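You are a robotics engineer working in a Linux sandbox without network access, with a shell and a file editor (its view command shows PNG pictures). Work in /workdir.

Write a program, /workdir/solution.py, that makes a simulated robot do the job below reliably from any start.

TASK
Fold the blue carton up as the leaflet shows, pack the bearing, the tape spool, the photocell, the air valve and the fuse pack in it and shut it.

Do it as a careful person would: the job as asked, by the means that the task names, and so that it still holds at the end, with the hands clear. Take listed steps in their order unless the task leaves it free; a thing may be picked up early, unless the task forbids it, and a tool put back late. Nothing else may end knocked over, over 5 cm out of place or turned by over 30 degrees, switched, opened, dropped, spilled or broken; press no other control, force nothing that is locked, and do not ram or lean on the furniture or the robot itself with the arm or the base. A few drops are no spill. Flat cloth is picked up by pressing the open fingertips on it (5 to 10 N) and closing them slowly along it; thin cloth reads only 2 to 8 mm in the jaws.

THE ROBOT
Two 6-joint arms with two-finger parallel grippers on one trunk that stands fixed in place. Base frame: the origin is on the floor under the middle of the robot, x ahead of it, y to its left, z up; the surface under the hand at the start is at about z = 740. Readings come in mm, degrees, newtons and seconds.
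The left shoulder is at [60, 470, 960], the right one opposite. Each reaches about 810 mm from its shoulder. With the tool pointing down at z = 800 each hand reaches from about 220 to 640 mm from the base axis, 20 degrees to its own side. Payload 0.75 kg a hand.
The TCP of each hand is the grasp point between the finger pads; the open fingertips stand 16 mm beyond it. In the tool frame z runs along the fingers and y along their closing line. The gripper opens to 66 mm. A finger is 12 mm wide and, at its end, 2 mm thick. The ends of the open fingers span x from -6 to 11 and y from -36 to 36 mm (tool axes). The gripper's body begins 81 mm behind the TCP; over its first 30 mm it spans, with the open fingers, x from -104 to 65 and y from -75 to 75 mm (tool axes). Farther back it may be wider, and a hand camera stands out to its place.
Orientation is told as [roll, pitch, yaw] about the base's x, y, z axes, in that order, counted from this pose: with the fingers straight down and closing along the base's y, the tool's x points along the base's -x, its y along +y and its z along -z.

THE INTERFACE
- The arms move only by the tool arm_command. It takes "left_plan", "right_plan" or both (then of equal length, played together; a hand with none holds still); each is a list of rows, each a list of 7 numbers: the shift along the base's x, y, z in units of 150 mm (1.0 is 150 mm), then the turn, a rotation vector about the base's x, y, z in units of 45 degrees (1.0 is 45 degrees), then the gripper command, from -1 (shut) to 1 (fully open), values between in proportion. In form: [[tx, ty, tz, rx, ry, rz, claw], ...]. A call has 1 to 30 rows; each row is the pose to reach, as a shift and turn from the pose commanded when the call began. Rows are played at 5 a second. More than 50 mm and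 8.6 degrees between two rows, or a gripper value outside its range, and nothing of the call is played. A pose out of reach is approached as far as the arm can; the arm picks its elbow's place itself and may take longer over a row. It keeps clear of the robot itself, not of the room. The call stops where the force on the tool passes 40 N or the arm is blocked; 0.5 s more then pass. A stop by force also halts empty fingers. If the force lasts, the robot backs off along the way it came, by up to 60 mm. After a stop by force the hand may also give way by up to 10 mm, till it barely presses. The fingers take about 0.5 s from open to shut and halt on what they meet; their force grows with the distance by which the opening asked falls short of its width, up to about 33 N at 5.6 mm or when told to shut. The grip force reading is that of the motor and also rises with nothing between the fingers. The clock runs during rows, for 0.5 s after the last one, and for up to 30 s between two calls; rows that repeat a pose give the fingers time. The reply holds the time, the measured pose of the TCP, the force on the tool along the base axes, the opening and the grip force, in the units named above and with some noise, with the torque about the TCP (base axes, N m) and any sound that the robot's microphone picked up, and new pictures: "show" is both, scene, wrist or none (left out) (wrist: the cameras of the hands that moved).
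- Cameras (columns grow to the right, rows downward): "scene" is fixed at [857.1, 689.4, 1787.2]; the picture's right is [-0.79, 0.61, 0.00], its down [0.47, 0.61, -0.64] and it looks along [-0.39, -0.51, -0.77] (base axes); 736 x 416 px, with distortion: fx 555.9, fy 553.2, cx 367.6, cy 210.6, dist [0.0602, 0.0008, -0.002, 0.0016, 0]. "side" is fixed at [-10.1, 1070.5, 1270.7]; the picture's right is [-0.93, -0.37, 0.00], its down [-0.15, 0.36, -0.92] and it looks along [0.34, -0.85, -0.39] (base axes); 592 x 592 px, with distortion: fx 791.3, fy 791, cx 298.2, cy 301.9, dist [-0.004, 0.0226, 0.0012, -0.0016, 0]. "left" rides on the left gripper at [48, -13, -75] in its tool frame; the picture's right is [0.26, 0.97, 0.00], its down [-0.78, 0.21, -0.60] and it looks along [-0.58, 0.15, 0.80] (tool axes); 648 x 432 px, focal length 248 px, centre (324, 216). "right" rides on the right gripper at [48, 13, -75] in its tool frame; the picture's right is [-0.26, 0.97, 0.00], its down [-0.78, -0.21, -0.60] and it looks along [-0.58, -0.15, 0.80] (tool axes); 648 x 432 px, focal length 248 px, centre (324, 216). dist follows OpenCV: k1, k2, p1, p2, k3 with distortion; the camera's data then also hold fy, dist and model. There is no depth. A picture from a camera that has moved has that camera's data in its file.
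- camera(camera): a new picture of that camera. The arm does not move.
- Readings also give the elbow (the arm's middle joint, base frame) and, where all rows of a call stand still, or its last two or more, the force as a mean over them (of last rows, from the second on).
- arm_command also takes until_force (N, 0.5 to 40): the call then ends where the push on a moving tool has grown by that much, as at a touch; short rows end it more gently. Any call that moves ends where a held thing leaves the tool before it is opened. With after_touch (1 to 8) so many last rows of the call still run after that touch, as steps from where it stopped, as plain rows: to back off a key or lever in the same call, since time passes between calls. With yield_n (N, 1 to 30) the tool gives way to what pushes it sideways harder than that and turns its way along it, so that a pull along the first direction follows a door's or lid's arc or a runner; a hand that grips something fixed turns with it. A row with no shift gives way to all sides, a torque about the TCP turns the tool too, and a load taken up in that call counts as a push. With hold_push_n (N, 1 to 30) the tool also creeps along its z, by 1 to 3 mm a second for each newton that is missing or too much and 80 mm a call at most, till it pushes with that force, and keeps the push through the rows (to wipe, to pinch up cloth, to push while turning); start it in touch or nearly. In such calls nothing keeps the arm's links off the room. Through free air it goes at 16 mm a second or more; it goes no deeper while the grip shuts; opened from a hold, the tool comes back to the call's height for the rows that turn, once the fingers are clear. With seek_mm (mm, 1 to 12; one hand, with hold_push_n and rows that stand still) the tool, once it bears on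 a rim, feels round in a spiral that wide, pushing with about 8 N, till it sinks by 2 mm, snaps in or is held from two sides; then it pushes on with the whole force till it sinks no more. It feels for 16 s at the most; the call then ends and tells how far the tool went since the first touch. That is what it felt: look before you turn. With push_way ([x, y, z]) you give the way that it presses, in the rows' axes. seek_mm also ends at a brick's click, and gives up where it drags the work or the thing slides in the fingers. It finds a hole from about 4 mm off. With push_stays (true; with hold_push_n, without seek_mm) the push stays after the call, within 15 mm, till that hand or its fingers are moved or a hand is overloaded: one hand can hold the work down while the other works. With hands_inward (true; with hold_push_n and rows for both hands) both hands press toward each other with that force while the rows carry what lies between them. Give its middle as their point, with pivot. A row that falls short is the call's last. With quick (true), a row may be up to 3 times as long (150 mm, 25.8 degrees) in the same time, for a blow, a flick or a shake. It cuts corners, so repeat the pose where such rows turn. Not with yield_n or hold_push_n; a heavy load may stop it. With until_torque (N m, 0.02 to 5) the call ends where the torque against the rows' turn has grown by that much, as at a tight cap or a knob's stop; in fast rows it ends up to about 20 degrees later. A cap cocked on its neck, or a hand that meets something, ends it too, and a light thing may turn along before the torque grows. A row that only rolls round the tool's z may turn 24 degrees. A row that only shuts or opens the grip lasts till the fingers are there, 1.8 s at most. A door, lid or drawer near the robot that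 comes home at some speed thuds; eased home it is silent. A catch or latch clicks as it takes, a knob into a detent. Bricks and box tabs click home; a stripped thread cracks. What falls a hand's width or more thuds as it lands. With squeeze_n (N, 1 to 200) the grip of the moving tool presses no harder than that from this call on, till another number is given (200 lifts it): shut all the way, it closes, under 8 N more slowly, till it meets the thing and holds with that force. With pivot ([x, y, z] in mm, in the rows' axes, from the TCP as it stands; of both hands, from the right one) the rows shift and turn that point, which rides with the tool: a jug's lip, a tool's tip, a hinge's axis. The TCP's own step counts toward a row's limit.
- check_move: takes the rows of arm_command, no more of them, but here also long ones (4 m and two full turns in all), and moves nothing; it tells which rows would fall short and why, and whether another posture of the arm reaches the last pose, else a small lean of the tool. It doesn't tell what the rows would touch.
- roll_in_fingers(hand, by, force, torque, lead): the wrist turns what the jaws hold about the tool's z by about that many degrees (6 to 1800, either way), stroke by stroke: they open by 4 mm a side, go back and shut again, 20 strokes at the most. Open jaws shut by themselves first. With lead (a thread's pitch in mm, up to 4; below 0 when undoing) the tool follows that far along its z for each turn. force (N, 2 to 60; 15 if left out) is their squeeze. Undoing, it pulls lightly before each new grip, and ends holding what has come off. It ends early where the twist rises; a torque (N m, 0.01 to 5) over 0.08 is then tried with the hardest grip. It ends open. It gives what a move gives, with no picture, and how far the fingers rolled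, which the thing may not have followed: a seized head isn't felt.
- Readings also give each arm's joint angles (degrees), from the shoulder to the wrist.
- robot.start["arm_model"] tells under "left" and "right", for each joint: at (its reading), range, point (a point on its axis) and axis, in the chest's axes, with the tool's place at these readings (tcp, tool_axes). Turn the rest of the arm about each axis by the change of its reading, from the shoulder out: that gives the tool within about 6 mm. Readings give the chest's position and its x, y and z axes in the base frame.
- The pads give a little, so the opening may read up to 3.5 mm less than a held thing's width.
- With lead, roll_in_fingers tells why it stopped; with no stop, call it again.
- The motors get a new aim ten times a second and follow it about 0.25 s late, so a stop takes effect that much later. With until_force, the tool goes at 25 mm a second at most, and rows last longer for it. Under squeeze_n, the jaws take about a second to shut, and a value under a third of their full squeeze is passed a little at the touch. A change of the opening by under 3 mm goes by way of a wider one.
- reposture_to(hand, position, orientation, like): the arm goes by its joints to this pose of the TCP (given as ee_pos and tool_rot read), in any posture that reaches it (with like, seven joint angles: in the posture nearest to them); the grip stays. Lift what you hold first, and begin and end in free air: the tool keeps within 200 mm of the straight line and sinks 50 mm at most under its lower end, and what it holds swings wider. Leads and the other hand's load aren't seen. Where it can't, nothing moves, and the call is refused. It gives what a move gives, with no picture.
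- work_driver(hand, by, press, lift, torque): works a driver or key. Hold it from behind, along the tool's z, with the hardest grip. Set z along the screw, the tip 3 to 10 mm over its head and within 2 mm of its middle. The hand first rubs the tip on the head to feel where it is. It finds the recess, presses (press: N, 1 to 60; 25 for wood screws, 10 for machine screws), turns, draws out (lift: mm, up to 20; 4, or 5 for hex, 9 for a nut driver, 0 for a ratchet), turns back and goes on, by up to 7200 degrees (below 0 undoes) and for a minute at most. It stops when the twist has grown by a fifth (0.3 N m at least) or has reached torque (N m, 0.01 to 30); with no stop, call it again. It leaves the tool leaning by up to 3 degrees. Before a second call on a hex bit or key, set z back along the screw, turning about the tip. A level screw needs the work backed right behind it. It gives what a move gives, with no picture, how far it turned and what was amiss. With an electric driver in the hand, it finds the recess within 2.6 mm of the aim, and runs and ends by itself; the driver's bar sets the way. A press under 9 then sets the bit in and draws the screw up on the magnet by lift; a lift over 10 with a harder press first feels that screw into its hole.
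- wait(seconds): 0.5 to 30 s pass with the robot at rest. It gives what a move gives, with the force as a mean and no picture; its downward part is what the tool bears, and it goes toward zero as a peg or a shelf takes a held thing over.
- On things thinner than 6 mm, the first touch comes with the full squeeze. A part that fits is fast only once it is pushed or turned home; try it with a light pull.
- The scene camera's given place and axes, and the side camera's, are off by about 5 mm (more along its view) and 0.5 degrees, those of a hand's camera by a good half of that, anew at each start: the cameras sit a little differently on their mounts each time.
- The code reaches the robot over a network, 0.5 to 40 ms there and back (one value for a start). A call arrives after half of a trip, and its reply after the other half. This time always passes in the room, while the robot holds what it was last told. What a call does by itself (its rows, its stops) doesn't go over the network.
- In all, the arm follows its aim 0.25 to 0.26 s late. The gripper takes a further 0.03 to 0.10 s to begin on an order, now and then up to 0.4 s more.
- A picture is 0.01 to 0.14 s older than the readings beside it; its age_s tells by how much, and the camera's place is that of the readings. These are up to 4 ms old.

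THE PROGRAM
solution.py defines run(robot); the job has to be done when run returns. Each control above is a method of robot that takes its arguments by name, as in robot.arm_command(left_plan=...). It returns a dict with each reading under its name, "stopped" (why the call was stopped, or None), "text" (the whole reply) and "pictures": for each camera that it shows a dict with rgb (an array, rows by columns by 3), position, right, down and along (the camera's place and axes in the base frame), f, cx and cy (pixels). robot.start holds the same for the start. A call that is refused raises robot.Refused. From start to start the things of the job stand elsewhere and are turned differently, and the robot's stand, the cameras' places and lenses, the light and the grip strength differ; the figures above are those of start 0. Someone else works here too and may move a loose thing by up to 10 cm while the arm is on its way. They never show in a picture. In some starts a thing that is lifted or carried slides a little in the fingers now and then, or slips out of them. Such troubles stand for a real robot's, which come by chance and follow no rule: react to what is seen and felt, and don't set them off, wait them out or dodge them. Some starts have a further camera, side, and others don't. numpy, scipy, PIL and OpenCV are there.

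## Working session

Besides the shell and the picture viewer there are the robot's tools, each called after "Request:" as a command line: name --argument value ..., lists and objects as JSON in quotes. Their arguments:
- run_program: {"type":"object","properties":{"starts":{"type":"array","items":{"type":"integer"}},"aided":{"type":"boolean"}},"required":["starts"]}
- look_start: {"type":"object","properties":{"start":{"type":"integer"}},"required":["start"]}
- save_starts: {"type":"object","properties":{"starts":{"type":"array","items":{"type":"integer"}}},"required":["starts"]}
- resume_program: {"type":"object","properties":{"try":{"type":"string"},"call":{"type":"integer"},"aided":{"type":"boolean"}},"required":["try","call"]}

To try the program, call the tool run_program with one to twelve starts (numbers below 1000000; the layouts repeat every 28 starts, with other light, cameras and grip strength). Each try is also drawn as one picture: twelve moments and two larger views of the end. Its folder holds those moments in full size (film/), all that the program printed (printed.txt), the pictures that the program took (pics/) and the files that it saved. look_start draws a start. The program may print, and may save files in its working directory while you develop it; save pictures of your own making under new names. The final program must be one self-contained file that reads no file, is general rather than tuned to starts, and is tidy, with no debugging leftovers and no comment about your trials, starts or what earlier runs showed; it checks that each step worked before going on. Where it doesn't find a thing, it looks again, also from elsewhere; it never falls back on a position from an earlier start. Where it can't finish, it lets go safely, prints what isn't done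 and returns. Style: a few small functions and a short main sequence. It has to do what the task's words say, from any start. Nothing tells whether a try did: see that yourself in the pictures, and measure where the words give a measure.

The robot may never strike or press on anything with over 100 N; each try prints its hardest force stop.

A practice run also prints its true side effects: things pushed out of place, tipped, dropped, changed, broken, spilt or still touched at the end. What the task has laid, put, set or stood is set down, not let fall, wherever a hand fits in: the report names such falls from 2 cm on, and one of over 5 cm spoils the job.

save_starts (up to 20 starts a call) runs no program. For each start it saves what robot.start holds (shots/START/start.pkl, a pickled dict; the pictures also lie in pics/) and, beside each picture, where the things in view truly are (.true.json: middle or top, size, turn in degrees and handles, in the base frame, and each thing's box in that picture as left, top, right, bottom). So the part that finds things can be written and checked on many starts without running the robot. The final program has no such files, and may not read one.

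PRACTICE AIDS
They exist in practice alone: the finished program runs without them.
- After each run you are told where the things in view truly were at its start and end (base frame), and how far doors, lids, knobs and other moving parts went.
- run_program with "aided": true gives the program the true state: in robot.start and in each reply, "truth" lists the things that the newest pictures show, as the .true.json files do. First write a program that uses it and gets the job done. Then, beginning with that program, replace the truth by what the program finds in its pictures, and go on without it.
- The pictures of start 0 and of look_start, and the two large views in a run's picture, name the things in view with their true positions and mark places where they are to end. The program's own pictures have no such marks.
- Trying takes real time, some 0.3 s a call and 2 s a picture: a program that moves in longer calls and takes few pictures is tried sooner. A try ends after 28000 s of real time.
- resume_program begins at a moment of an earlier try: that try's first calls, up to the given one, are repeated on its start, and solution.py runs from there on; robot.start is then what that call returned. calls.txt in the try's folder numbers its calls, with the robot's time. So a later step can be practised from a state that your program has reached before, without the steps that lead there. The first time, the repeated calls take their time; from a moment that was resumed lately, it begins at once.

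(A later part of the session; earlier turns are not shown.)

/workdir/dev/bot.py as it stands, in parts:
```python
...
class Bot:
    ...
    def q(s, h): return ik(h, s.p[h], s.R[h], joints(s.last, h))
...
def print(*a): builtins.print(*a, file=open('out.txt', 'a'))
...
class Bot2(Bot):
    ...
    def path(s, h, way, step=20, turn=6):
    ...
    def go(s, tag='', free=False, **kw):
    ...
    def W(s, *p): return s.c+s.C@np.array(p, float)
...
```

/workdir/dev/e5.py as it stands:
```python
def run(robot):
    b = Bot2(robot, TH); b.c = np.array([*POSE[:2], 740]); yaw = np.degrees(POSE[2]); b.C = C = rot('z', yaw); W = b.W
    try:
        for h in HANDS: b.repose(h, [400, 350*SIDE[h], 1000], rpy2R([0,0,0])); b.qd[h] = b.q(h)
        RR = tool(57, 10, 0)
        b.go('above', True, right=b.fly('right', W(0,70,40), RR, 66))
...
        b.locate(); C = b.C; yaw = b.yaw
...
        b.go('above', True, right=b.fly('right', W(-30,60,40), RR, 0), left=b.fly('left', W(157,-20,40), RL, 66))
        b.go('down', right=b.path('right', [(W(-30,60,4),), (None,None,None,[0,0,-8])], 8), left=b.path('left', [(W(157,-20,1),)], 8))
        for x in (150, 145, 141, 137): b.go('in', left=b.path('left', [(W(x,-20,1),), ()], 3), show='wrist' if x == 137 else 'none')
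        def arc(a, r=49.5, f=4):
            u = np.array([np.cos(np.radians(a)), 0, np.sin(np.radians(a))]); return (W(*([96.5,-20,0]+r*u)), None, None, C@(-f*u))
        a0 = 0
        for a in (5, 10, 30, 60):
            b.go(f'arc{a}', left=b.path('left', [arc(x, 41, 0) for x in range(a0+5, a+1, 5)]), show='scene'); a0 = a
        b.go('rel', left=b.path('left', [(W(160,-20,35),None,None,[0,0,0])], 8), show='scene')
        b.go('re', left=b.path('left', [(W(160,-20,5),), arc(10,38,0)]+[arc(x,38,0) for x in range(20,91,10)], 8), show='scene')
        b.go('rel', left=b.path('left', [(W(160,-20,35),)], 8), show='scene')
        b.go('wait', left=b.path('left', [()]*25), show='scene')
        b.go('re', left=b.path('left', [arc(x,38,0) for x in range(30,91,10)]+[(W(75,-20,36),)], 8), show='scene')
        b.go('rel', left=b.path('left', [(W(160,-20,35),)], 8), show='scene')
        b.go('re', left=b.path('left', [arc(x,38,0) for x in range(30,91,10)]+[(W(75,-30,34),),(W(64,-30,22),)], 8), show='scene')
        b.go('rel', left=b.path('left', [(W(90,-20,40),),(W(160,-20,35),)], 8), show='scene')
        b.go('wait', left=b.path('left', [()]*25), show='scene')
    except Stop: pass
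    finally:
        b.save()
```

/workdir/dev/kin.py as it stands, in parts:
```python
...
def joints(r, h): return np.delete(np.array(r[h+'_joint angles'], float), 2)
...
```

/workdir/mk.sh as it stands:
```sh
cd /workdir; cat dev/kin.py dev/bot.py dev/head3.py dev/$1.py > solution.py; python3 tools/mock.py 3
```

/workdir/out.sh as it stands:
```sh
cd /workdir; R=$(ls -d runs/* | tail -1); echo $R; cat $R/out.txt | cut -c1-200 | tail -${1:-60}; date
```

```bash
cd /workdir; sed -i 's/KP = np.radians(.*/KP = np.radians([43, 265, 227, 10, 37, 10.4])/' dev/bot.py; python3 - <<'E'
s=open('dev/e5.py').read()
s=s.replace("        for x in (150, 145, 141, 137): b.go('in', left=b.path('left', [(W(x,-20,1),), ()], 3), show='wrist' if x == 137 else 'none')\n","""        b.go('in', left=b.path('left', [(W(144,-20,1),), ()], 3))
        for f in (2, 4, 6): b.go('in', left=b.path('left', [(None,None,None,C@[-f,0,0]), (), ()], 3)); print(joints(b.last,'left')-b.q('left'))
""").replace("arc(x, 41, 0)","arc(x, 47.5-x*.15, max(0, 6-x*.15))").replace("[96.5,-20,0]","[96.5,-20,1]").replace("[0,0,-8]","[0,0,-12]")
open('dev/e5.py','w').write(s)
E
sh mk.sh e5
```

```text
MOCK call 7 left 4 platform
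MOCK call 17 left 4 platform
ok 24 calls 56.7 s
```

Request:
run_program --starts '[3]' --aided true

```text
start 3: the program ran to its end; ended at 60 s after 24 calls; force stops 0; side effects: kit box is still touched; picture: runs/012_start3/film.png
truly, at the start (base frame, mm): blue carton middle [396.0, 20.0, 741.0], turned 173.0 degrees; bearing middle [374.0, 360.0, 749.0], turned -137.0 degrees; blue carton inside top [396.0, 19.0, 743.0], turned 173.0 degrees; tape spool middle [529.0, 282.0, 749.0], turned 66.0 degrees; photocell middle [266.0, 235.0, 749.0], turned -103.0 degrees; air valve middle [468.0, -368.0, 750.0], turned -5.0 degrees; fuse pack middle [299.0, -407.0, 749.0], turned -82.0 degrees; blue carton right front ear middle [291.0, 142.0, 741.0], turned to -0.0 degrees (shut 90.0, open 0.0); blue carton front wall middle [410.0, 125.0, 741.0], turned to -0.0 degrees (shut 90.0, open 0.0); blue carton wall top middle [414.0, 152.0, 741.0], turned to -0.0 degrees (shut 90.0, open 0.0); blue carton inner wall middle [417.0, 179.0, 741.0], turned to 0.0 degrees (shut 90.0, open 0.0); blue carton right side middle [277.0, 36.0, 741.0], turned to 0.0 degrees (shut 90.0, open 0.0); blue carton right lid wing middle [260.0, -173.0, 741.0], turned to 0.0 degrees (shut 90.0, open 0.0); blue carton lid middle [370.0, -184.0, 741.0], turned to 0.0 degrees (shut 90.0, open 0.0); blue carton back wall middle [383.0, -85.0, 741.0], turned to -0.0 degrees (shut 90.0, open 0.0); blue carton right back ear middle [263.0, -68.0, 741.0], turned to 0.0 degrees (shut 90.0, open 0.0)
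truly, at the end (base frame, mm): blue carton middle [466.0, 18.0, 741.0], turned 170.0 degrees; bearing middle [374.0, 360.0, 749.0], turned -137.0 degrees; blue carton inside top [466.0, 16.0, 743.0], turned 170.0 degrees; tape spool middle [529.0, 282.0, 749.0], turned 66.0 degrees; photocell middle [266.0, 235.0, 749.0], turned -103.0 degrees; air valve middle [468.0, -368.0, 750.0], turned -5.0 degrees; fuse pack middle [299.0, -407.0, 749.0], turned -82.0 degrees; blue carton back wall middle [448.0, -86.0, 741.0], turned to 0.1 degrees (shut 90.0, open 0.0); blue carton right side middle [347.0, 39.0, 742.0], turned to 0.9 degrees (shut 90.0, open 0.0); blue carton left back ear middle [567.0, -107.0, 742.0], turned to 0.2 degrees (shut 90.0, open 0.0); blue carton left side middle [585.0, -3.0, 742.0], turned to 0.1 degrees (shut 90.0, open 0.0); blue carton right front ear middle [366.0, 144.0, 742.0], turned to -0.0 degrees (shut 90.0, open 0.0); blue carton right back ear middle [329.0, -65.0, 742.0], turned to 0.1 degrees (shut 90.0, open 0.0); blue carton lid middle [431.0, -185.0, 742.0], turned to -0.1 degrees (shut 90.0, open 0.0); blue carton left lid wing middle [539.0, -208.0, 742.0], turned to 0.0 degrees (shut 90.0, open 0.0); blue carton front wall middle [484.0, 122.0, 742.0], turned to 0.0 degrees (shut 90.0, open 0.0)
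truly, parts that move: blue carton right front ear turns from 90 (shut) to 0 (open) degrees: -0 at the start, -0 to -0 on the way, -0 at the end; blue carton front wall turns from 90 (shut) to 0 (open) degrees: -0 at the start, -0 to 0.1 on the way, 0 at the end; blue carton wall top turns from 90 (shut) to 0 (open) degrees: -0 at the start, -0 to -0 on the way, -0 at the end; blue carton inner wall turns from 90 (shut) to 0 (open) degrees: 0 at the start, 0 to 0 on the way, -0 at the end; blue carton right side turns from 90 (shut) to 0 (open) degrees: 0 at the start, 0 to 5.1 on the way, 0.9 at the end; blue carton right lid wing turns from 90 (shut) to 0 (open) degrees: 0 at the start, 0 to 0 on the way, 0 at the end; blue carton lid turns from 90 (shut) to 0 (open) degrees: 0 at the start, -0.1 to 0 on the way, -0.1 at the end; blue carton back wall turns from 90 (shut) to 0 (open) degrees: -0 at the start, -0 to 0.1 on the way, 0.1 at the end
```

```bash
sh /workdir/out.sh 36
```

```text
runs/012_start3
6 above r tip [-28.8  61.3  37.8] err [ 1.2  1.3 -2.2] F [-8.  -7.8 -3.9] w 0.0 
7 down l tip [159.3 -20.6   1.5] err [ 2.3 -0.6  0.5] F [ 0.5 -1.1  7.2] w 66.0 
7 down r tip [-30.1  60.7   5.2] err [-0.1  0.7  1.2] F [ 6.1  4.7 23. ] w 0.0 
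8 in l tip [152.8 -15.9   1.4] err [8.8 4.1 0.4] F [ 7.9 -6.7  6.7] w 66.0 
9 in l tip [140.9 -22.1   1.6] err [-3.1 -2.1  0.6] F [ 3.2 -1.5  3.9] w 66.0 
[ 1.   0.3  0.8  0.6  0.5 -0.4]
10 in l tip [138.  -22.9   1.6] err [-6.  -2.9  0.6] F [ 8.9 -3.6  3.3] w 66.0 
[ 2.   0.5  0.9  0.9  0.6 -0.1]
11 in l tip [127.8 -26.9   2. ] err [-16.2  -6.9   1. ] F [ 8.2 -2.1  1.9] w 66.0 
[ 2.2  0.6  1.   1.1  0.2 -0.1]
12 arc5 l tip [127.9 -28.4   3.8] err [-15.2  -8.4  -1.3] F [ 2.6  3.7 -7.4] w 66.0 
       [466.0, 18.0, 741.0] 170.0 0; right side 2.2
13 arc10 l tip [127.6 -28.6   6.4] err [-14.2  -8.6  -2.6] F [ 0.8  5.1 -5.9] w 66.0 
       [466.0, 18.0, 741.0] 170.0 0; right side 5.1
14 arc30 l tip [125.3 -25.4  22.3] err [-8.5 -5.4 -0.2] F [-0.3 -0.6 -4.8] w 66.0 
       [466.0, 18.0, 741.0] 170.0 0; right side 0.9
15 arc60 l tip [117.4 -18.6  34.2] err [ 1.7  1.4 -0.1] F [ 5.1 -7.   1.7] w 66.0 
       [466.0, 18.0, 741.0] 170.0 0; right side 0.9
16 rel l tip [162.1 -20.4  32.1] err [ 2.1 -0.4 -2.9] F [-5.1  7.6 -3.6] w 66.0 
       [466.0, 18.0, 741.0] 170.0 0; right side 0.9
17 re l tip [ 97.7 -19.8  39.2] err [1.2 0.2 0.2] F [ 6.5 -6.2  1.5] w 66.0 
       [466.0, 18.0, 741.0] 170.0 0; right side 0.9
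18 rel l tip [161.7 -21.   34.1] err [ 1.7 -1.  -0.9] F [-6.6  7.5 -4. ] w 66.0 
       [466.0, 18.0, 741.0] 170.0 0; right side 0.9
19 wait l tip [161.9 -21.7  34.8] err [ 1.9 -1.7 -0.2] F [-4.4  6.2 -4. ] w 66.0 
       [466.0, 18.0, 741.0] 170.0 0; right side 0.9
20 re l tip [ 75.3 -19.6  35.6] err [ 0.3  0.4 -0.4] F [ 6.4 -6.7  1.3] w 66.0 
       [466.0, 18.0, 741.0] 170.0 0; right side 0.9
21 rel l tip [162.3 -21.   33.4] err [ 2.3 -1.  -1.6] F [-5.4  7.7 -4.1] w 66.0 
       [466.0, 18.0, 741.0] 170.0 0; right side 0.9
22 re l tip [ 64.3 -29.6  22.6] err [0.3 0.4 0.6] F [ 7.3 -7.   1.8] w 66.0 
       [466.0, 18.0, 741.0] 170.0 0; right side 0.9
23 rel l tip [161.6 -21.   32.1] err [ 1.6 -1.  -2.9] F [-5.9  7.8 -3.9] w 66.0 
       [466.0, 18.0, 741.0] 170.0 0; right side 0.9
24 wait l tip [162.1 -21.2  32.9] err [ 2.1 -1.2 -2.1] F [-3.9  6.4 -2.9] w 66.0 
       [466.0, 18.0, 741.0] 170.0 0; right side 0.9
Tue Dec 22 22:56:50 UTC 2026
```

```bash
cd /workdir; python3 - <<'E'
s=open('dev/e5.py').read()
i=s.index("        for f in (2, 4, 6)");j=s.index("        def arc")
s=s[:i]+"""        b.go('in', left=b.path('left', [(None,None,None,C@[-f,0,0]) for f in (1,2,3,4)], 3), right=b.path('right', [(None,None,None,C@[f,0,-12]) for f in (1,2,3,4)], 3)); print(joints(b.last,'left')-b.q('left'))
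"""+s[j:]
s=s.replace("arc(x, 47.5-x*.15, max(0, 6-x*.15))","arc(x, 47.5, 4 if x<35 else 2)").replace("W(-30,60,","W(-40,10,").replace("(5, 10, 30, 60)","(10, 20, 30, 45, 60)")
open('dev/e5.py','w').write(s)
E
sh mk.sh e5
```

```text
MOCK call 7 left 4 platform
MOCK call 16 left 4 platform
MOCK call 16 hands 2 6
MOCK call 16 hands 4 6
MOCK call 16 hands 0 6
MOCK call 19 hands 2 6
MOCK call 19 hands 4 6
MOCK call 19 hands 0 6
MOCK call 19 hands 0 7
MOCK call 20 hands 0 6
MOCK call 20 hands 0 7
MOCK call 20 hands 2 6
MOCK call 21 hands 2 6
MOCK call 21 hands 4 6
MOCK call 21 hands 0 6
MOCK call 21 hands 0 7
MOCK call 22 hands 0 6
MOCK call 22 hands 0 7
MOCK call 22 hands 2 6
MOCK call 22 hands 4 6
ok 23 calls 55.199999999999996 s
```

Request:
run_program --starts '[3]' --aided true

```text
start 3: the program ran to its end; ended at 58 s after 23 calls; force stops 0; side effects: kit box is still touched; picture: runs/013_start3/film.png
truly, at the start (base frame, mm): blue carton middle [396.0, 20.0, 741.0], turned 173.0 degrees; bearing middle [374.0, 360.0, 749.0], turned -137.0 degrees; blue carton inside top [396.0, 19.0, 743.0], turned 173.0 degrees; tape spool middle [529.0, 282.0, 749.0], turned 66.0 degrees; photocell middle [266.0, 235.0, 749.0], turned -103.0 degrees; air valve middle [468.0, -368.0, 750.0], turned -5.0 degrees; fuse pack middle [299.0, -407.0, 749.0], turned -82.0 degrees; blue carton right front ear middle [291.0, 142.0, 741.0], turned to -0.0 degrees (shut 90.0, open 0.0); blue carton front wall middle [410.0, 125.0, 741.0], turned to -0.0 degrees (shut 90.0, open 0.0); blue carton wall top middle [414.0, 152.0, 741.0], turned to -0.0 degrees (shut 90.0, open 0.0); blue carton inner wall middle [417.0, 179.0, 741.0], turned to 0.0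 degrees (shut 90.0, open 0.0); blue carton right side middle [277.0, 36.0, 741.0], turned to 0.0 degrees (shut 90.0, open 0.0); blue carton right lid wing middle [260.0, -173.0, 741.0], turned to 0.0 degrees (shut 90.0, open 0.0); blue carton lid middle [370.0, -184.0, 741.0], turned to 0.0 degrees (shut 90.0, open 0.0); blue carton back wall middle [383.0, -85.0, 741.0], turned to -0.0 degrees (shut 90.0, open 0.0); blue carton right back ear middle [263.0, -68.0, 741.0], turned to 0.0 degrees (shut 90.0, open 0.0)
truly, at the end (base frame, mm): blue carton middle [454.0, 24.0, 741.0], turned 174.0 degrees; bearing middle [374.0, 360.0, 749.0], turned -137.0 degrees; blue carton inside top [454.0, 22.0, 743.0], turned 174.0 degrees; tape spool middle [529.0, 282.0, 749.0], turned 66.0 degrees; photocell middle [266.0, 235.0, 749.0], turned -103.0 degrees; air valve middle [468.0, -368.0, 750.0], turned -5.0 degrees; fuse pack middle [299.0, -407.0, 749.0], turned -82.0 degrees; blue carton right side middle [334.0, 37.0, 742.0], turned to 0.1 degrees (shut 90.0, open 0.0); blue carton left side middle [574.0, 11.0, 742.0], turned to 0.1 degrees (shut 90.0, open 0.0); blue carton back wall middle [443.0, -81.0, 741.0], turned to 0.1 degrees (shut 90.0, open 0.0); blue carton right front ear middle [346.0, 144.0, 742.0], turned to -0.0 degrees (shut 90.0, open 0.0); blue carton left back ear middle [563.0, -94.0, 742.0], turned to 0.1 degrees (shut 90.0, open 0.0); blue carton front wall middle [466.0, 129.0, 742.0], turned to 0.2 degrees (shut 90.0, open 0.0); blue carton right back ear middle [323.0, -68.0, 742.0], turned to 0.1 degrees (shut 90.0, open 0.0); blue carton left front ear middle [586.0, 118.0, 742.0], turned to 0.0 degrees (shut 90.0, open 0.0); blue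 carton wall top middle [469.0, 156.0, 742.0], turned to 0.0 degrees (shut 90.0, open 0.0)
truly, parts that move: blue carton right front ear turns from 90 (shut) to 0 (open) degrees: -0 at the start, -0 to -0 on the way, -0 at the end; blue carton front wall turns from 90 (shut) to 0 (open) degrees: -0 at the start, -0 to 0.2 on the way, 0.2 at the end; blue carton wall top turns from 90 (shut) to 0 (open) degrees: -0 at the start, -0 to -0 on the way, 0 at the end; blue carton inner wall turns from 90 (shut) to 0 (open) degrees: 0 at the start, 0 to 0 on the way, 0 at the end; blue carton right side turns from 90 (shut) to 0 (open) degrees: 0 at the start, 0 to 4.3 on the way, 0.1 at the end; blue carton right lid wing turns from 90 (shut) to 0 (open) degrees: 0 at the start, 0 to 0 on the way, 0 at the end; blue carton lid turns from 90 (shut) to 0 (open) degrees: 0 at the start, 0 to 0 on the way, 0 at the end; blue carton back wall turns from 90 (shut) to 0 (open) degrees: -0 at the start, -0 to 0.1 on the way, 0.1 at the end
```

```bash
sh /workdir/out.sh 34
```

```text
runs/013_start3
7 down l tip [158.2 -20.2   1.6] err [ 1.2 -0.2  0.6] F [-1.2  1.4  5.9] w 65.8 
7 down r tip [-40.2   9.8   5.8] err [-0.2 -0.2  1.8] F [ 8.   6.1 21.6] w 0.0 
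8 in l tip [146.9 -19.3   1.4] err [2.9 0.7 0.4] F [ 7.5 -8.1  5. ] w 66.0 
9 in l tip [142.4 -19.4   1.6] err [-1.6  0.6  0.6] F [9.  0.  6.6] w 66.0 
9 in r tip [-40.3  10.8   6. ] err [-0.3  0.8  2. ] F [-10.5  -5.6  16.8] w 0.0 
[2.5 0.5 0.9 1.6 0.6 0.1]
10 arc10 l tip [142.6 -19.5   5.1] err [-0.7  0.5 -4.2] F [ 5.3  5.6 -6.3] w 66.0 
       [456.0, 24.0, 741.0] 174.0 0; right side 4.3
11 arc20 l tip [118.  -35.4  16.4] err [-23.1 -15.4  -0.8] F [-1.7 -0.9 -4.3] w 66.0 
       [456.0, 24.0, 741.0] 174.0 0
12 arc30 l tip [117.8 -34.6  22.3] err [-19.8 -14.6  -2.4] F [-0.9 -0.1 -5.5] w 66.0 
       [455.0, 24.0, 741.0] 174.0 0
13 arc45 l tip [123.4 -25.3  33. ] err [-6.7 -5.3 -1.6] F [ 1.   0.6 -5. ] w 66.0 
       [455.0, 24.0, 741.0] 174.0 0
14 arc60 l tip [115.1 -24.4  41.1] err [-5.2 -4.4 -1.1] F [ 4.1 -6.3  1.5] w 66.0 
       [455.0, 24.0, 741.0] 174.0 0
15 rel l tip [161.1 -20.6  32.1] err [ 1.1 -0.6 -2.9] F [-5.   7.6 -3.4] w 66.0 
       [455.0, 24.0, 741.0] 174.0 0
16 re l tip [ 96.8 -20.1  39.1] err [ 0.3 -0.1  0.1] F [ 5.8 -7.6  1.2] w 66.0 
       [455.0, 24.0, 741.0] 174.0 0
17 rel l tip [160.4 -20.3  33.6] err [ 0.4 -0.3 -1.4] F [-5.8  7.8 -4.2] w 66.0 
       [455.0, 24.0, 741.0] 174.0 0
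18 wait l tip [160.9 -20.7  34.1] err [ 0.9 -0.7 -0.9] F [-5.   6.4 -3.8] w 66.0 
       [455.0, 24.0, 741.0] 174.0 0
19 re l tip [ 75.  -20.   35.7] err [-0.  -0.  -0.3] F [ 6.7 -7.2  1. ] w 66.0 
       [455.0, 24.0, 741.0] 174.0 0
20 rel l tip [161.4 -21.1  33.1] err [ 1.4 -1.1 -1.9] F [-5.7  7.3 -3.8] w 66.0 
       [455.0, 24.0, 741.0] 174.0 0
21 re l tip [ 69.2 -25.3  22.3] err [5.2 4.7 0.3] F [ 9.2 -8.1  1.7] w 66.0 
       [455.0, 24.0, 741.0] 174.0 0
22 rel l tip [160.5 -21.3  32.5] err [ 0.5 -1.3 -2.5] F [-5.5  8.5 -3.3] w 66.0 
       [455.0, 24.0, 741.0] 174.0 0
23 wait l tip [160.7 -21.4  33.1] err [ 0.7 -1.4 -1.9] F [-4.4  5.5 -4.1] w 66.0 
       [454.0, 24.0, 741.0] 174.0 0
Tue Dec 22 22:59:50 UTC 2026
```

```bash
cd /workdir; ls; ls dev tools runs tmp; cat dev/kin.py
```

```text
dev
mk.sh
out.sh
pics
runs
shots
solution.py
start0
tmp
tools
dev:
base.py
bot.py
e1.py
e2.py
e3.py
e4.py
e5.py
head3.py
kin.py

runs:
003_start0
004_start15
004_start3
005_start3
006_start3
007_start3
008_start3
009_start3
010_start3
011_start3
012_start3
013_start3

tmp:
a.png
blank_raw.png
cal.pkl
cal2.pkl
log.pkl
m.png
out.txt
th.pkl

tools:
ba.py
calfit.py
carve.py
errm.py
geo.py
mock.py
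mont.py
nl.py
trk.py
import pickle, time
import numpy as np, cv2
from scipy.spatial.transform import Rotation as Rot
from scipy.optimize import least_squares
np.set_printoptions(precision=1, suppress=True, linewidth=200)
HANDS = ('left', 'right')
SIDE = {'left': 1, 'right': -1}
R0 = np.diag([-1., 1., -1.])
def rpy2R(rpy): return Rot.from_euler('xyz', rpy, degrees=True).as_matrix() @ R0
def R2rpy(R): return Rot.from_matrix(R @ R0).as_euler('xyz', degrees=True)
def unit(v):
    v = np.asarray(v, float); return v/np.linalg.norm(v, axis=-1, keepdims=True)
def rot(axis, deg):
    a = {'x':[1,0,0],'y':[0,1,0],'z':[0,0,1]}[axis] if isinstance(axis,str) else axis
    return cv2.Rodrigues(unit(a)*np.radians(deg))[0]
def rv(R): return np.degrees(Rot.from_matrix(R).as_rotvec())
def vr(v): return cv2.Rodrigues(np.radians(np.asarray(v, float)))[0]
FLANGE = np.diag([1., 1., 1.])
LIM = np.array([[-175,175],[-104,70],[2,178],[-175,175],[-105,126],[-175,175.]])
def chain(h, q):
    """joint points, joint axes, TCP and tool axes"""
    s = SIDE[h]; p = np.array([60., 470*s, 960]); R = np.eye(3); P = []; A = []
    for a, ax, d in zip(q, ([0,0,-s],[0,1,0],[0,1,0],[0,0,-s],[0,1,0],[0,0,-s]), ([0,0,0],[59.55,0,300],[0,0,200],[0,0,100],[0,0,104.7],[0,0,95])):
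        P.append(p); A.append(R@ax); R = R@rot(ax, a); p = p+R@d
    return np.array(P), np.array(A), p, R
def fk(h, q): return chain(h, q)[2:]
def ik(h, p, R, near=None):
    s = SIDE[h]; w = p-199.7*R[:,2]-[60, 470*s, 960]
    a, b, d = np.hypot(59.55, 300), 300., np.linalg.norm(w)
    if d > a+b-0.5: return None
    off = np.degrees(np.arctan2(59.55, 300)); head = np.degrees(np.arctan2(w[1], w[0]))
    q2 = np.degrees(np.arccos(w[2]/d)-np.arccos((a*a+d*d-b*b)/(2*a*d)))-off
    q3 = 180-np.degrees(np.arccos((a*a+b*b-d*d)/(2*a*b)))+off
    M = (rot('z', head)@rot('y', q2+q3)).T@R
    q5 = np.degrees(np.arccos(np.clip(M[2,2],-1,1))); q4 = np.degrees(np.arctan2(M[1,2], M[0,2])); q6 = np.degrees(np.arctan2(M[2,1], -M[2,0]))
    wrap = lambda x: (x+180) % 360-180
    Q = np.array([[-s*head, q2, q3, -s*q4, q5, -s*q6], [-s*head, q2, q3, wrap(-s*q4+180), -q5, wrap(-s*q6+180)]])
    return Q[0] if near is None else Q[np.argmin(np.abs(Q-near).sum(1))]
def joints(r, h): return np.delete(np.array(r[h+'_joint angles'], float), 2)
def grav(h, q):
    P, A, p, R = chain(h, q); t = np.zeros(6)
    for c, f in (((P[1]+P[2])/2, 2), ((P[2]+P[4])/2, 3), (P[4]+R[:,2]*100-R[:,0]*12, 6)):
        t[:f] += (np.cross(c-P[:f], [0,0,-0.8*9.81e-3])*A[:f]).sum(1)
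    return t
def true_fk(h, q, th):
    P, A, p, R = chain(h, q+th[:6])
    p = p+unit(P[2]-P[1])*th[11]+unit(P[4]-P[2])*th[12]
    T = vr([th[9], th[10], 0])
    return P[0]+th[6:9]+T@(p-P[0]), T@R
def true_ik(h, p, R, th, near=None):
    p1, R1 = p, R
    for i in range(3):
        q = ik(h, p1, R1, near)
        if q is None: return None
        q = q-th[:6]; p2, R2 = true_fk(h, q, th); p1 = p1+p-p2; R1 = R@R2.T@R1
    return q
def true_pose(h, q, p, R, th):
    (p0, R1), (p1, R2) = fk(h, q), true_fk(h, q, th)
    return p+p1-p0, R2@R1.T@R
def true_cam(h, c, q, p, R, th):
    pt, Rt = true_pose(h, q, p, R, th); d = dict(c)
    d['position'] = pt+Rt@(R.T@(c['position']-p)+th[13:16]); M = Rt@vr(th[16:19])@R.T
    for k in ('right','down','along'): d[k] = M@c[k]
    return d
def box(x, y, z): return np.array([(a, b, c) for a in x for b in y for c in z], float)
def hand_parts(h, g):
    f = np.vstack([box((-1.5,9.5),(0,2),(16,)), box((-26,20),(0,22),(-48,)), box((-26,26),(0,22),(-57,))]); c = box((-20,20),(0,28),(-57,-81))
    d405 = box((-22,22),(-22,22),(-14,14))@rot('y', 25).T+[-84,0,-114]
    return [(k+[0,g/2,0])*[1,s,1] for k in (f, c) for s in (1,-1)]+[box((-22,22),(-75,75),(-81,-100)), box((32,65),np.array([-16,16])-13*SIDE[h],(-68,-100)), d405, box((-60,30),(-25,25),(-95,-140)), box((-30,30),(-30,30),(-140,-220))]
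```

```bash
cd /workdir; cat dev/bot.py; cat dev/head3.py; cat dev/e5.py; cat mk.sh out.sh; cat tools/mock.py
```

```text
class Stop(Exception): pass
class Bot:
    def __init__(s, robot):
        s.r = robot; s.last = robot.start; s.log = []
        s.p = {h: np.array(s.last[h+'_ee_pos'], float) for h in HANDS}
        s.R = {h: rpy2R(s.last[h+'_tool_rot']) for h in HANDS}
        s.g = {h: s.last[h+'_gripper_width'] for h in HANDS}
        s.T = {}; s.n = -1
        s.note(s.last, 'start')
    def note(s, r, tag):
        s.n += 1
        for t in r.get('truth', []) or []: s.T[t['name']] = t
        s.log.append(dict(tag=tag, r=r, last=s.last, p={h:v.copy() for h,v in s.p.items()}, R={h:v.copy() for h,v in s.R.items()}))
    def q(s, h): return ik(h, s.p[h], s.R[h], joints(s.last, h))
    def line(s, h, way, step=30, turn=7):
        rows = []; p0, R1, g0 = s.p[h], s.R[h], s.g[h]
        for p, R, g in way:
            p = p0 if p is None else np.array(p, float); R = R1 if R is None else R; g = g0 if g is None else g
            w = rv(R@R1.T); n = max(1, int(np.ceil(np.linalg.norm(p-p0)/step)), int(np.ceil(np.linalg.norm(w)/turn)))
            rows += [(p0+(p-p0)*k/n, vr(w*k/n)@R1, g) for k in range(1, n+1)]
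            p0, R1, g0 = p, R, g
        return rows
    def swing(s, h, p, R, g=None):
        q0 = s.q(h); q1 = ik(h, np.array(p, float), R); g = s.g[h] if g is None else g
        for n in range(1, 200):
            P = [fk(h, q0+(q1-q0)*k/n) for k in range(n+1)]
            if all(np.linalg.norm(a[0]-b[0]) < 40 and np.linalg.norm(rv(a[1]@b[1].T)) < 8 for a, b in zip(P, P[1:])): break
        return [(p, R, g) for p, R in P[1:]]
    def play(s, tag='', quiet=False, **kw):
        rows = {h: kw.pop(h) for h in HANDS if h in kw}
        n = max(map(len, rows.values()))
        for h, L in rows.items():
            rows[h] = L+[L[-1]]*(n-len(L))
            for p, R, g in L:
                if ik(h, p, R) is None: raise Exception(f'unreachable {tag} {h} {p}')
        for i in range(0, n, 30):
            plans = {}
            for h, L in rows.items():
                plans[h+'_plan'] = [[*map(float,(p-s.p[h])/150), *map(float, rv(R@s.R[h].T)/45), float(np.clip(g/33-1,-1,1))] for p, R, g in L[i:i+30]]
                s.p[h], s.R[h], s.g[h] = L[i:i+30][-1]
            s.last = s.r.arm_command(**plans, **kw)
            s.note(s.last, tag)
            if s.last['stopped']: break
        r = s.last
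        for h in rows:
            if not quiet: print(s.n, tag, h[0], 't', r['clock'], 'cmd', s.p[h], 'err', np.array(r[h+'_ee_pos'])-s.p[h], rv(rpy2R(r[h+'_tool_rot'])@s.R[h].T), 'F', r[h+'_ft_force'], 'w', r[h+'_gripper_width'], r['stopped'] or '')
        s.extra(r)
        return r
    def extra(s, r):
        for l in r['text'].split('\n'):
            if not l.startswith(('clock','left_','right_','chest','left joints allow','right joints allow')): 
                print('   !!', l[:250])
                if 'out of reach' in l or 'stopped in' in l: raise Stop(l)
    def cam(s, c, tag=''):
        r = s.r.camera(camera=c); s.note(r, tag); return r['pictures'][c]
    def save(s): pickle.dump(s.log, open('log.pkl','wb'))
    def repose(s, h, p, R):
        s.last = s.r.reposture_to(hand=h, position=[float(v) for v in p], orientation=[float(v) for v in R2rpy(R)], like=[float(v) for v in np.insert(ik(h, np.array(p, float), R), 2, 0)])
        s.p[h], s.R[h] = np.array(p, float), R; s.note(s.last, 'repose'); s.extra(s.last)
        r = s.last; print(s.n, 'repose', h, r['clock'], np.array(r[h+'_ee_pos'])-s.p[h], rv(rpy2R(r[h+'_tool_rot'])@s.R[h].T))
import builtins
def print(*a): builtins.print(*a, file=open('out.txt', 'a'))
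TIP = np.array([4, 0, 16.])
KP = np.radians([43, 265, 227, 10, 37, 10.4])
def tool(head, tilt, roll=0): return rot('z', head)@rot('y', -tilt)@R0@rot('z', roll)
class Bot2(Bot):
    def __init__(s, robot, th):
        super().__init__(robot); s.th = th
        s.qd = {h: joints(s.last, h) for h in HANDS}; s.dir = {h: np.zeros(6) for h in HANDS}
        s.F = {h: np.zeros(3) for h in HANDS}; s.bias = {h: np.zeros(6) for h in HANDS}
        s.data = {h: [] for h in HANDS}; s.pt = {h: TIP for h in HANDS}
    def feats(s, h, q, d):
        t = grav(h, q); return np.stack([np.ones(6), t, -d, -d*abs(t)], 1)
    def coef(s, h):
        m = np.array([[0,0,.11,0],[.1,.11,.15,.08],[.1,.11,.15,.1],[0,.55,.23,0],[0,.55,.2,0],[0,0,.2,0]]); sd = np.array([.15,.05,.12,.03])
        out = []
        for j in range(6):
            X = np.array([x[j] for x, e in s.data[h] if abs(x[j,2]) > .95]).reshape(-1,4); y = np.array([e[j] for x, e in s.data[h] if abs(x[j,2]) > .95])
            out.append(m[j]+np.linalg.solve(X.T@X/.12**2+np.diag(sd**-2.), X.T@(y-X@m[j])/.12**2))
        return np.array(out)
    def aim(s, h):
        p, R = true_fk(h, s.qd[h], s.th[h]); return p+R@s.pt[h], R
    def tip(s, h):
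        p, R = true_pose(h, joints(s.last, h), np.array(s.last[h+'_ee_pos']), rpy2R(s.last[h+'_tool_rot']), s.th[h]); return p+R@s.pt[h], R
    def solve(s, h, p, R, near=None):
        q = true_ik(h, np.asarray(p, float)-R@s.pt[h], R, s.th[h], near)
        if q is None or (q < LIM[:,0]).any() or (q > LIM[:,1]).any(): raise Exception(f'unreachable {h} {p} {q}')
        return q
    def path(s, h, way, step=20, turn=6):
        rows = []; (p0, R1), g0, F0, q = s.aim(h), s.g[h], s.F[h], s.qd[h]
        for w in way:
            p, R, g, F = (list(w)+[None]*4)[:4]
            p = p0 if p is None else np.array(p, float); R = R1 if R is None else R; g = g0 if g is None else g; F = F0 if F is None else np.array(F, float)
            w = rv(R@R1.T); n = max(1, int(np.ceil(np.linalg.norm(p-p0)/step)), int(np.ceil(np.linalg.norm(w)/turn)))
            for k in range(1, n+1):
                q = s.solve(h, p0+(p-p0)*k/n, vr(w*k/n)@R1, q); rows.append((q, g0+(g-g0)*k/n, F0+(F-F0)*k/n))
            p0, R1, g0, F0 = p, R, g, F
        return rows
    def fly(s, h, p, R, g=None):
        q0, q1 = s.qd[h], s.solve(h, p, R); g = s.g[h] if g is None else g
        for n in range(1, 200):
            P = [fk(h, q0+(q1-q0)*k/n) for k in range(n+1)]
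            if all(np.linalg.norm(a[0]-b[0]) < 25 and np.linalg.norm(rv(a[1]@b[1].T)) < 6 for a, b in zip(P, P[1:])): break
        return [(q0+(q1-q0)*k/n, g, np.zeros(3)) for k in [*range(1, n), n-.4, n-.1, n]]
    def go(s, tag='', free=False, **kw):
        rows = {h: kw.pop(h) for h in HANDS if h in kw}; out = {}
        for h, L in rows.items():
            C = s.coef(h); out[h] = []; prev = (s.p[h], s.R[h])
            for q, g, F in L:
                s.dir[h] = np.clip(s.dir[h]+(q-s.qd[h])/.1, -1, 1); s.qd[h] = q; s.F[h] = F
                P, A, p, R = chain(h, q)
                p, R = fk(h, q-(s.feats(h, q, s.dir[h])*C).sum(1)+s.bias[h]+np.cross(A, p+R@s.pt[h]-P)@F/1000/KP)
                if np.linalg.norm(p-prev[0]) > 48 or np.linalg.norm(rv(R@prev[1].T)) > 8.4: out[h].append(((p+prev[0])/2, vr(rv(R@prev[1].T)/2)@prev[1], g))
                out[h].append((p, R, g)); prev = (p, R)
        r = s.play(tag, True, **out, **kw)
        for h in rows:
            if free: s.data[h].append((s.feats(h, s.qd[h], s.dir[h]), joints(r, h)-s.q(h)))
            print(s.n, tag, h[0], 'tip', s.C.T@(s.tip(h)[0]-s.c), 'err', s.C.T@(s.tip(h)[0]-s.aim(h)[0]), 'F', s.C.T@r[h+'_ft_force'], 'w', r[h+'_gripper_width'], r['stopped'] or '')
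        if r['pictures']: s.angles(r)
        return r
    def angles(s, r):
        print('      ', '; '.join(f"{t['name'][12:]} {t['now']}" if 'now' in t else f"{t['centre']} {t['yaw']} {t['tilt']}" for t in r.get('truth', []) if abs(t.get('now', 0)) > .7 or t['name'] == 'blue carton'))
    c = np.zeros(3); C = np.eye(3)
    def W(s, *p): return s.c+s.C@np.array(p, float)
    def locate(s):
        for c in ('scene',): s.T = {}; s.cam(c)
        x, y, th = flatpose({k: t for k, t in s.T.items() if t.get('centre', [0,0,999])[2] < 742.5}); s.c = np.array([x, y, 740]); s.yaw = np.degrees(th); s.C = rot('z', s.yaw); print('pose', s.c, s.yaw)
CEN={'right front ear':(120.4,-107.5),'left front ear':(-120.4,-107.5),'right back ear':(120.4,105.2),'left back ear':(-120.4,105.2),'right side':(120.7,0),'left side':(-120.7,0),'front wall':(0,-105.7),'wall top':(0,-133.1),'inner wall':(0,-160.2),'lid':(0,206.3),'right lid wing':(110.5,209.3),'left lid wing':(-110.5,209.3),'lid flap':(0,302.4),'back wall':(0,105.7),'':(0,0)}
def flatpose(T):
    A=[];B=[]
    for k,v in CEN.items():
        n=('blue carton '+k).strip()
        if n in T: A.append(v);B.append(T[n]['centre'][:2])
    A=np.array(A);B=np.array(B);a=A-A.mean(0);b=B-B.mean(0)
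    th=np.arctan2((a[:,0]*b[:,1]-a[:,1]*b[:,0]).sum(),(a*b).sum())
    R=np.array([[np.cos(th),-np.sin(th)],[np.sin(th),np.cos(th)]])
    return (*(B.mean(0)-R@A.mean(0)),th)
TH = {'left': np.array([0.47,0.27,-0.13,-1.7,0.07,0.21,-1.13,-1.78,2.86,0.2,-0.18,0.85,0.76,-1.94,-1.97,0.22,-0.1,-0.13,0.02]), 'right': np.array([0.17,0.5,-0.36,-0.71,-2.61,2.7,-10.74,-4.23,-0.99,0.87,-0.04,-0.3,1.24,-1.31,2.64,1.44,-0.,-0.4,-0.04])}
POSE = (396.4561572899876, 20.18982315325648, 3.0117955613839142)
def run(robot):
    b = Bot2(robot, TH); b.c = np.array([*POSE[:2], 740]); yaw = np.degrees(POSE[2]); b.C = C = rot('z', yaw); W = b.W
    try:
        for h in HANDS: b.repose(h, [400, 350*SIDE[h], 1000], rpy2R([0,0,0])); b.qd[h] = b.q(h)
        RR = tool(57, 10, 0)
        b.go('above', True, right=b.fly('right', W(0,70,40), RR, 66))
        b.go('drag', right=b.path('right', [(W(0,70,4),), (None,None,None,[0,0,-5]), (W(-75,70,4),), (None,None,None,[0,0,0]), (W(-75,70,40),)], 8))
        b.locate(); C = b.C; yaw = b.yaw
        RR = tool(85, 30, 0); RL = tool(yaw+180, 12, 90); b.pt['left'] = TIP+[0,-33*np.sign(RL[2,1]),0]
        b.go('above', True, right=b.fly('right', W(-40,10,40), RR, 0), left=b.fly('left', W(157,-20,40), RL, 66))
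        b.go('down', right=b.path('right', [(W(-40,10,4),), (None,None,None,[0,0,-12])], 8), left=b.path('left', [(W(157,-20,1),)], 8))
        b.go('in', left=b.path('left', [(W(144,-20,1),), ()], 3))
        b.go('in', left=b.path('left', [(None,None,None,C@[-f,0,0]) for f in (1,2,3,4)], 3), right=b.path('right', [(None,None,None,C@[f,0,-12]) for f in (1,2,3,4)], 3)); print(joints(b.last,'left')-b.q('left'))
        def arc(a, r=49.5, f=4):
            u = np.array([np.cos(np.radians(a)), 0, np.sin(np.radians(a))]); return (W(*([96.5,-20,1]+r*u)), None, None, C@(-f*u))
        a0 = 0
        for a in (10, 20, 30, 45, 60):
            b.go(f'arc{a}', left=b.path('left', [arc(x, 47.5, 4 if x<35 else 2) for x in range(a0+5, a+1, 5)]), show='scene'); a0 = a
        b.go('rel', left=b.path('left', [(W(160,-20,35),None,None,[0,0,0])], 8), show='scene')
        b.go('re', left=b.path('left', [(W(160,-20,5),), arc(10,38,0)]+[arc(x,38,0) for x in range(20,91,10)], 8), show='scene')
        b.go('rel', left=b.path('left', [(W(160,-20,35),)], 8), show='scene')
        b.go('wait', left=b.path('left', [()]*25), show='scene')
        b.go('re', left=b.path('left', [arc(x,38,0) for x in range(30,91,10)]+[(W(75,-20,36),)], 8), show='scene')
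        b.go('rel', left=b.path('left', [(W(160,-20,35),)], 8), show='scene')
        b.go('re', left=b.path('left', [arc(x,38,0) for x in range(30,91,10)]+[(W(75,-30,34),),(W(64,-30,22),)], 8), show='scene')
        b.go('rel', left=b.path('left', [(W(90,-20,40),),(W(160,-20,35),)], 8), show='scene')
        b.go('wait', left=b.path('left', [()]*25), show='scene')
    except Stop: pass
    finally:
        b.save()
cd /workdir; cat dev/kin.py dev/bot.py dev/head3.py dev/$1.py > solution.py; python3 tools/mock.py 3
cd /workdir; R=$(ls -d runs/* | tail -1); echo $R; cat $R/out.txt | cut -c1-200 | tail -${1:-60}; date
import sys,os,pickle;sys.path[:0]=['/workdir/tools','/workdir/dev']
from kin import *
import geo,runpy
from scipy.optimize import nnls
def dist(A,B):
    D=(A[:,None]-B[None]).reshape(-1,3);w=nnls(np.vstack([D.T,np.full(len(D),1e4)]),[0,0,0,1e4])[0];return np.linalg.norm(w@D)
def check(q,g,n,seen):
    H={h:[P@fk(h,q[h])[1].T+fk(h,q[h])[0] for P in hand_parts(h,g[h])] for h in HANDS};m=[]
    for h in HANDS:
        for i,P in enumerate(H[h]):
            if P[:,0].min()<185 and dist(P,box((0,172),(-600,600),(790,833)))<8: m.append(f'{h} {i} platform')
            if i>1 and P[:,2].min()<750: m.append(f'{h} {i} table')
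    for i,A in enumerate(H['left']):
        for j,B in enumerate(H['right']):
            if (A.min(0)<B.max(0)+12).all() and (B.min(0)<A.max(0)+12).all() and dist(A,B)<12: m.append(f'hands {i} {j}')
    for k in m:
        if k not in seen: seen.add(k);print('MOCK call',n,k)
class Mock:
    class Refused(Exception): pass
    def __init__(s,n):
        s.start=pickle.load(open(f'/workdir/shots/{n}/start.pkl','rb'));s.start['truth']=list(geo.truth(n).values())
        s.q={h:joints(s.start,h) for h in HANDS};s.g={h:66 for h in HANDS};s.t=0;s.n=0
    def rep(s):
        s.n+=1;r=dict(s.start,pictures={},text='clock',clock=round(s.t,1))
        for h in HANDS:
            p,R=fk(h,s.q[h]);r[h+'_ee_pos']=list(p);r[h+'_tool_rot']=list(R2rpy(R));r[h+'_joint angles']=list(np.insert(s.q[h],2,0));r[h+'_gripper_width']=s.g[h]
        return r
    def arm_command(s,**k):
        n=len(k.get('left_plan') or k['right_plan']);tr={h:[(s.q[h],s.g[h])]*n for h in HANDS}
        for h in HANDS:
            if h+'_plan' in k:
                p,R=fk(h,s.q[h]);pp,RR=p,R;n=len(k[h+'_plan'])
                for i,w in enumerate(np.array(k[h+'_plan'])):
                    p1,R1=p+w[:3]*150,vr(w[3:6]*45)@R
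                    assert np.linalg.norm(p1-pp)<=50 and np.linalg.norm(rv(R1@RR.T))<=8.6
                    q=ik(h,p1,R1,s.q[h]);pp,RR=p1,R1
                    if abs(q-s.q[h]).max()>22 or q[2]<22: print('MOCK call',s.n+1,h,'jump/stretch',s.q[h],q)
                    s.q[h]=q;s.g[h]=(w[6]+1)*33;tr[h][i]=(q,s.g[h])
        seen=set()
        for i in range(n): check({h:tr[h][i][0] for h in HANDS},{h:tr[h][i][1] for h in HANDS},s.n+1,seen)
        s.t+=n*.2+.5;return s.rep()
    def reposture_to(s,hand,position,orientation,like):
        s.q[hand]=ik(hand,np.array(position),rpy2R(orientation));return s.rep()
    def wait(s,seconds): return s.rep()
    def camera(s,camera): s.n+=1;return s.start
os.chdir('/workdir/tmp');open('out.txt','w');m=Mock(int(sys.argv[1]));runpy.run_path('/workdir/solution.py')['run'](m);print('ok',m.n,'calls',m.t,'s')
```

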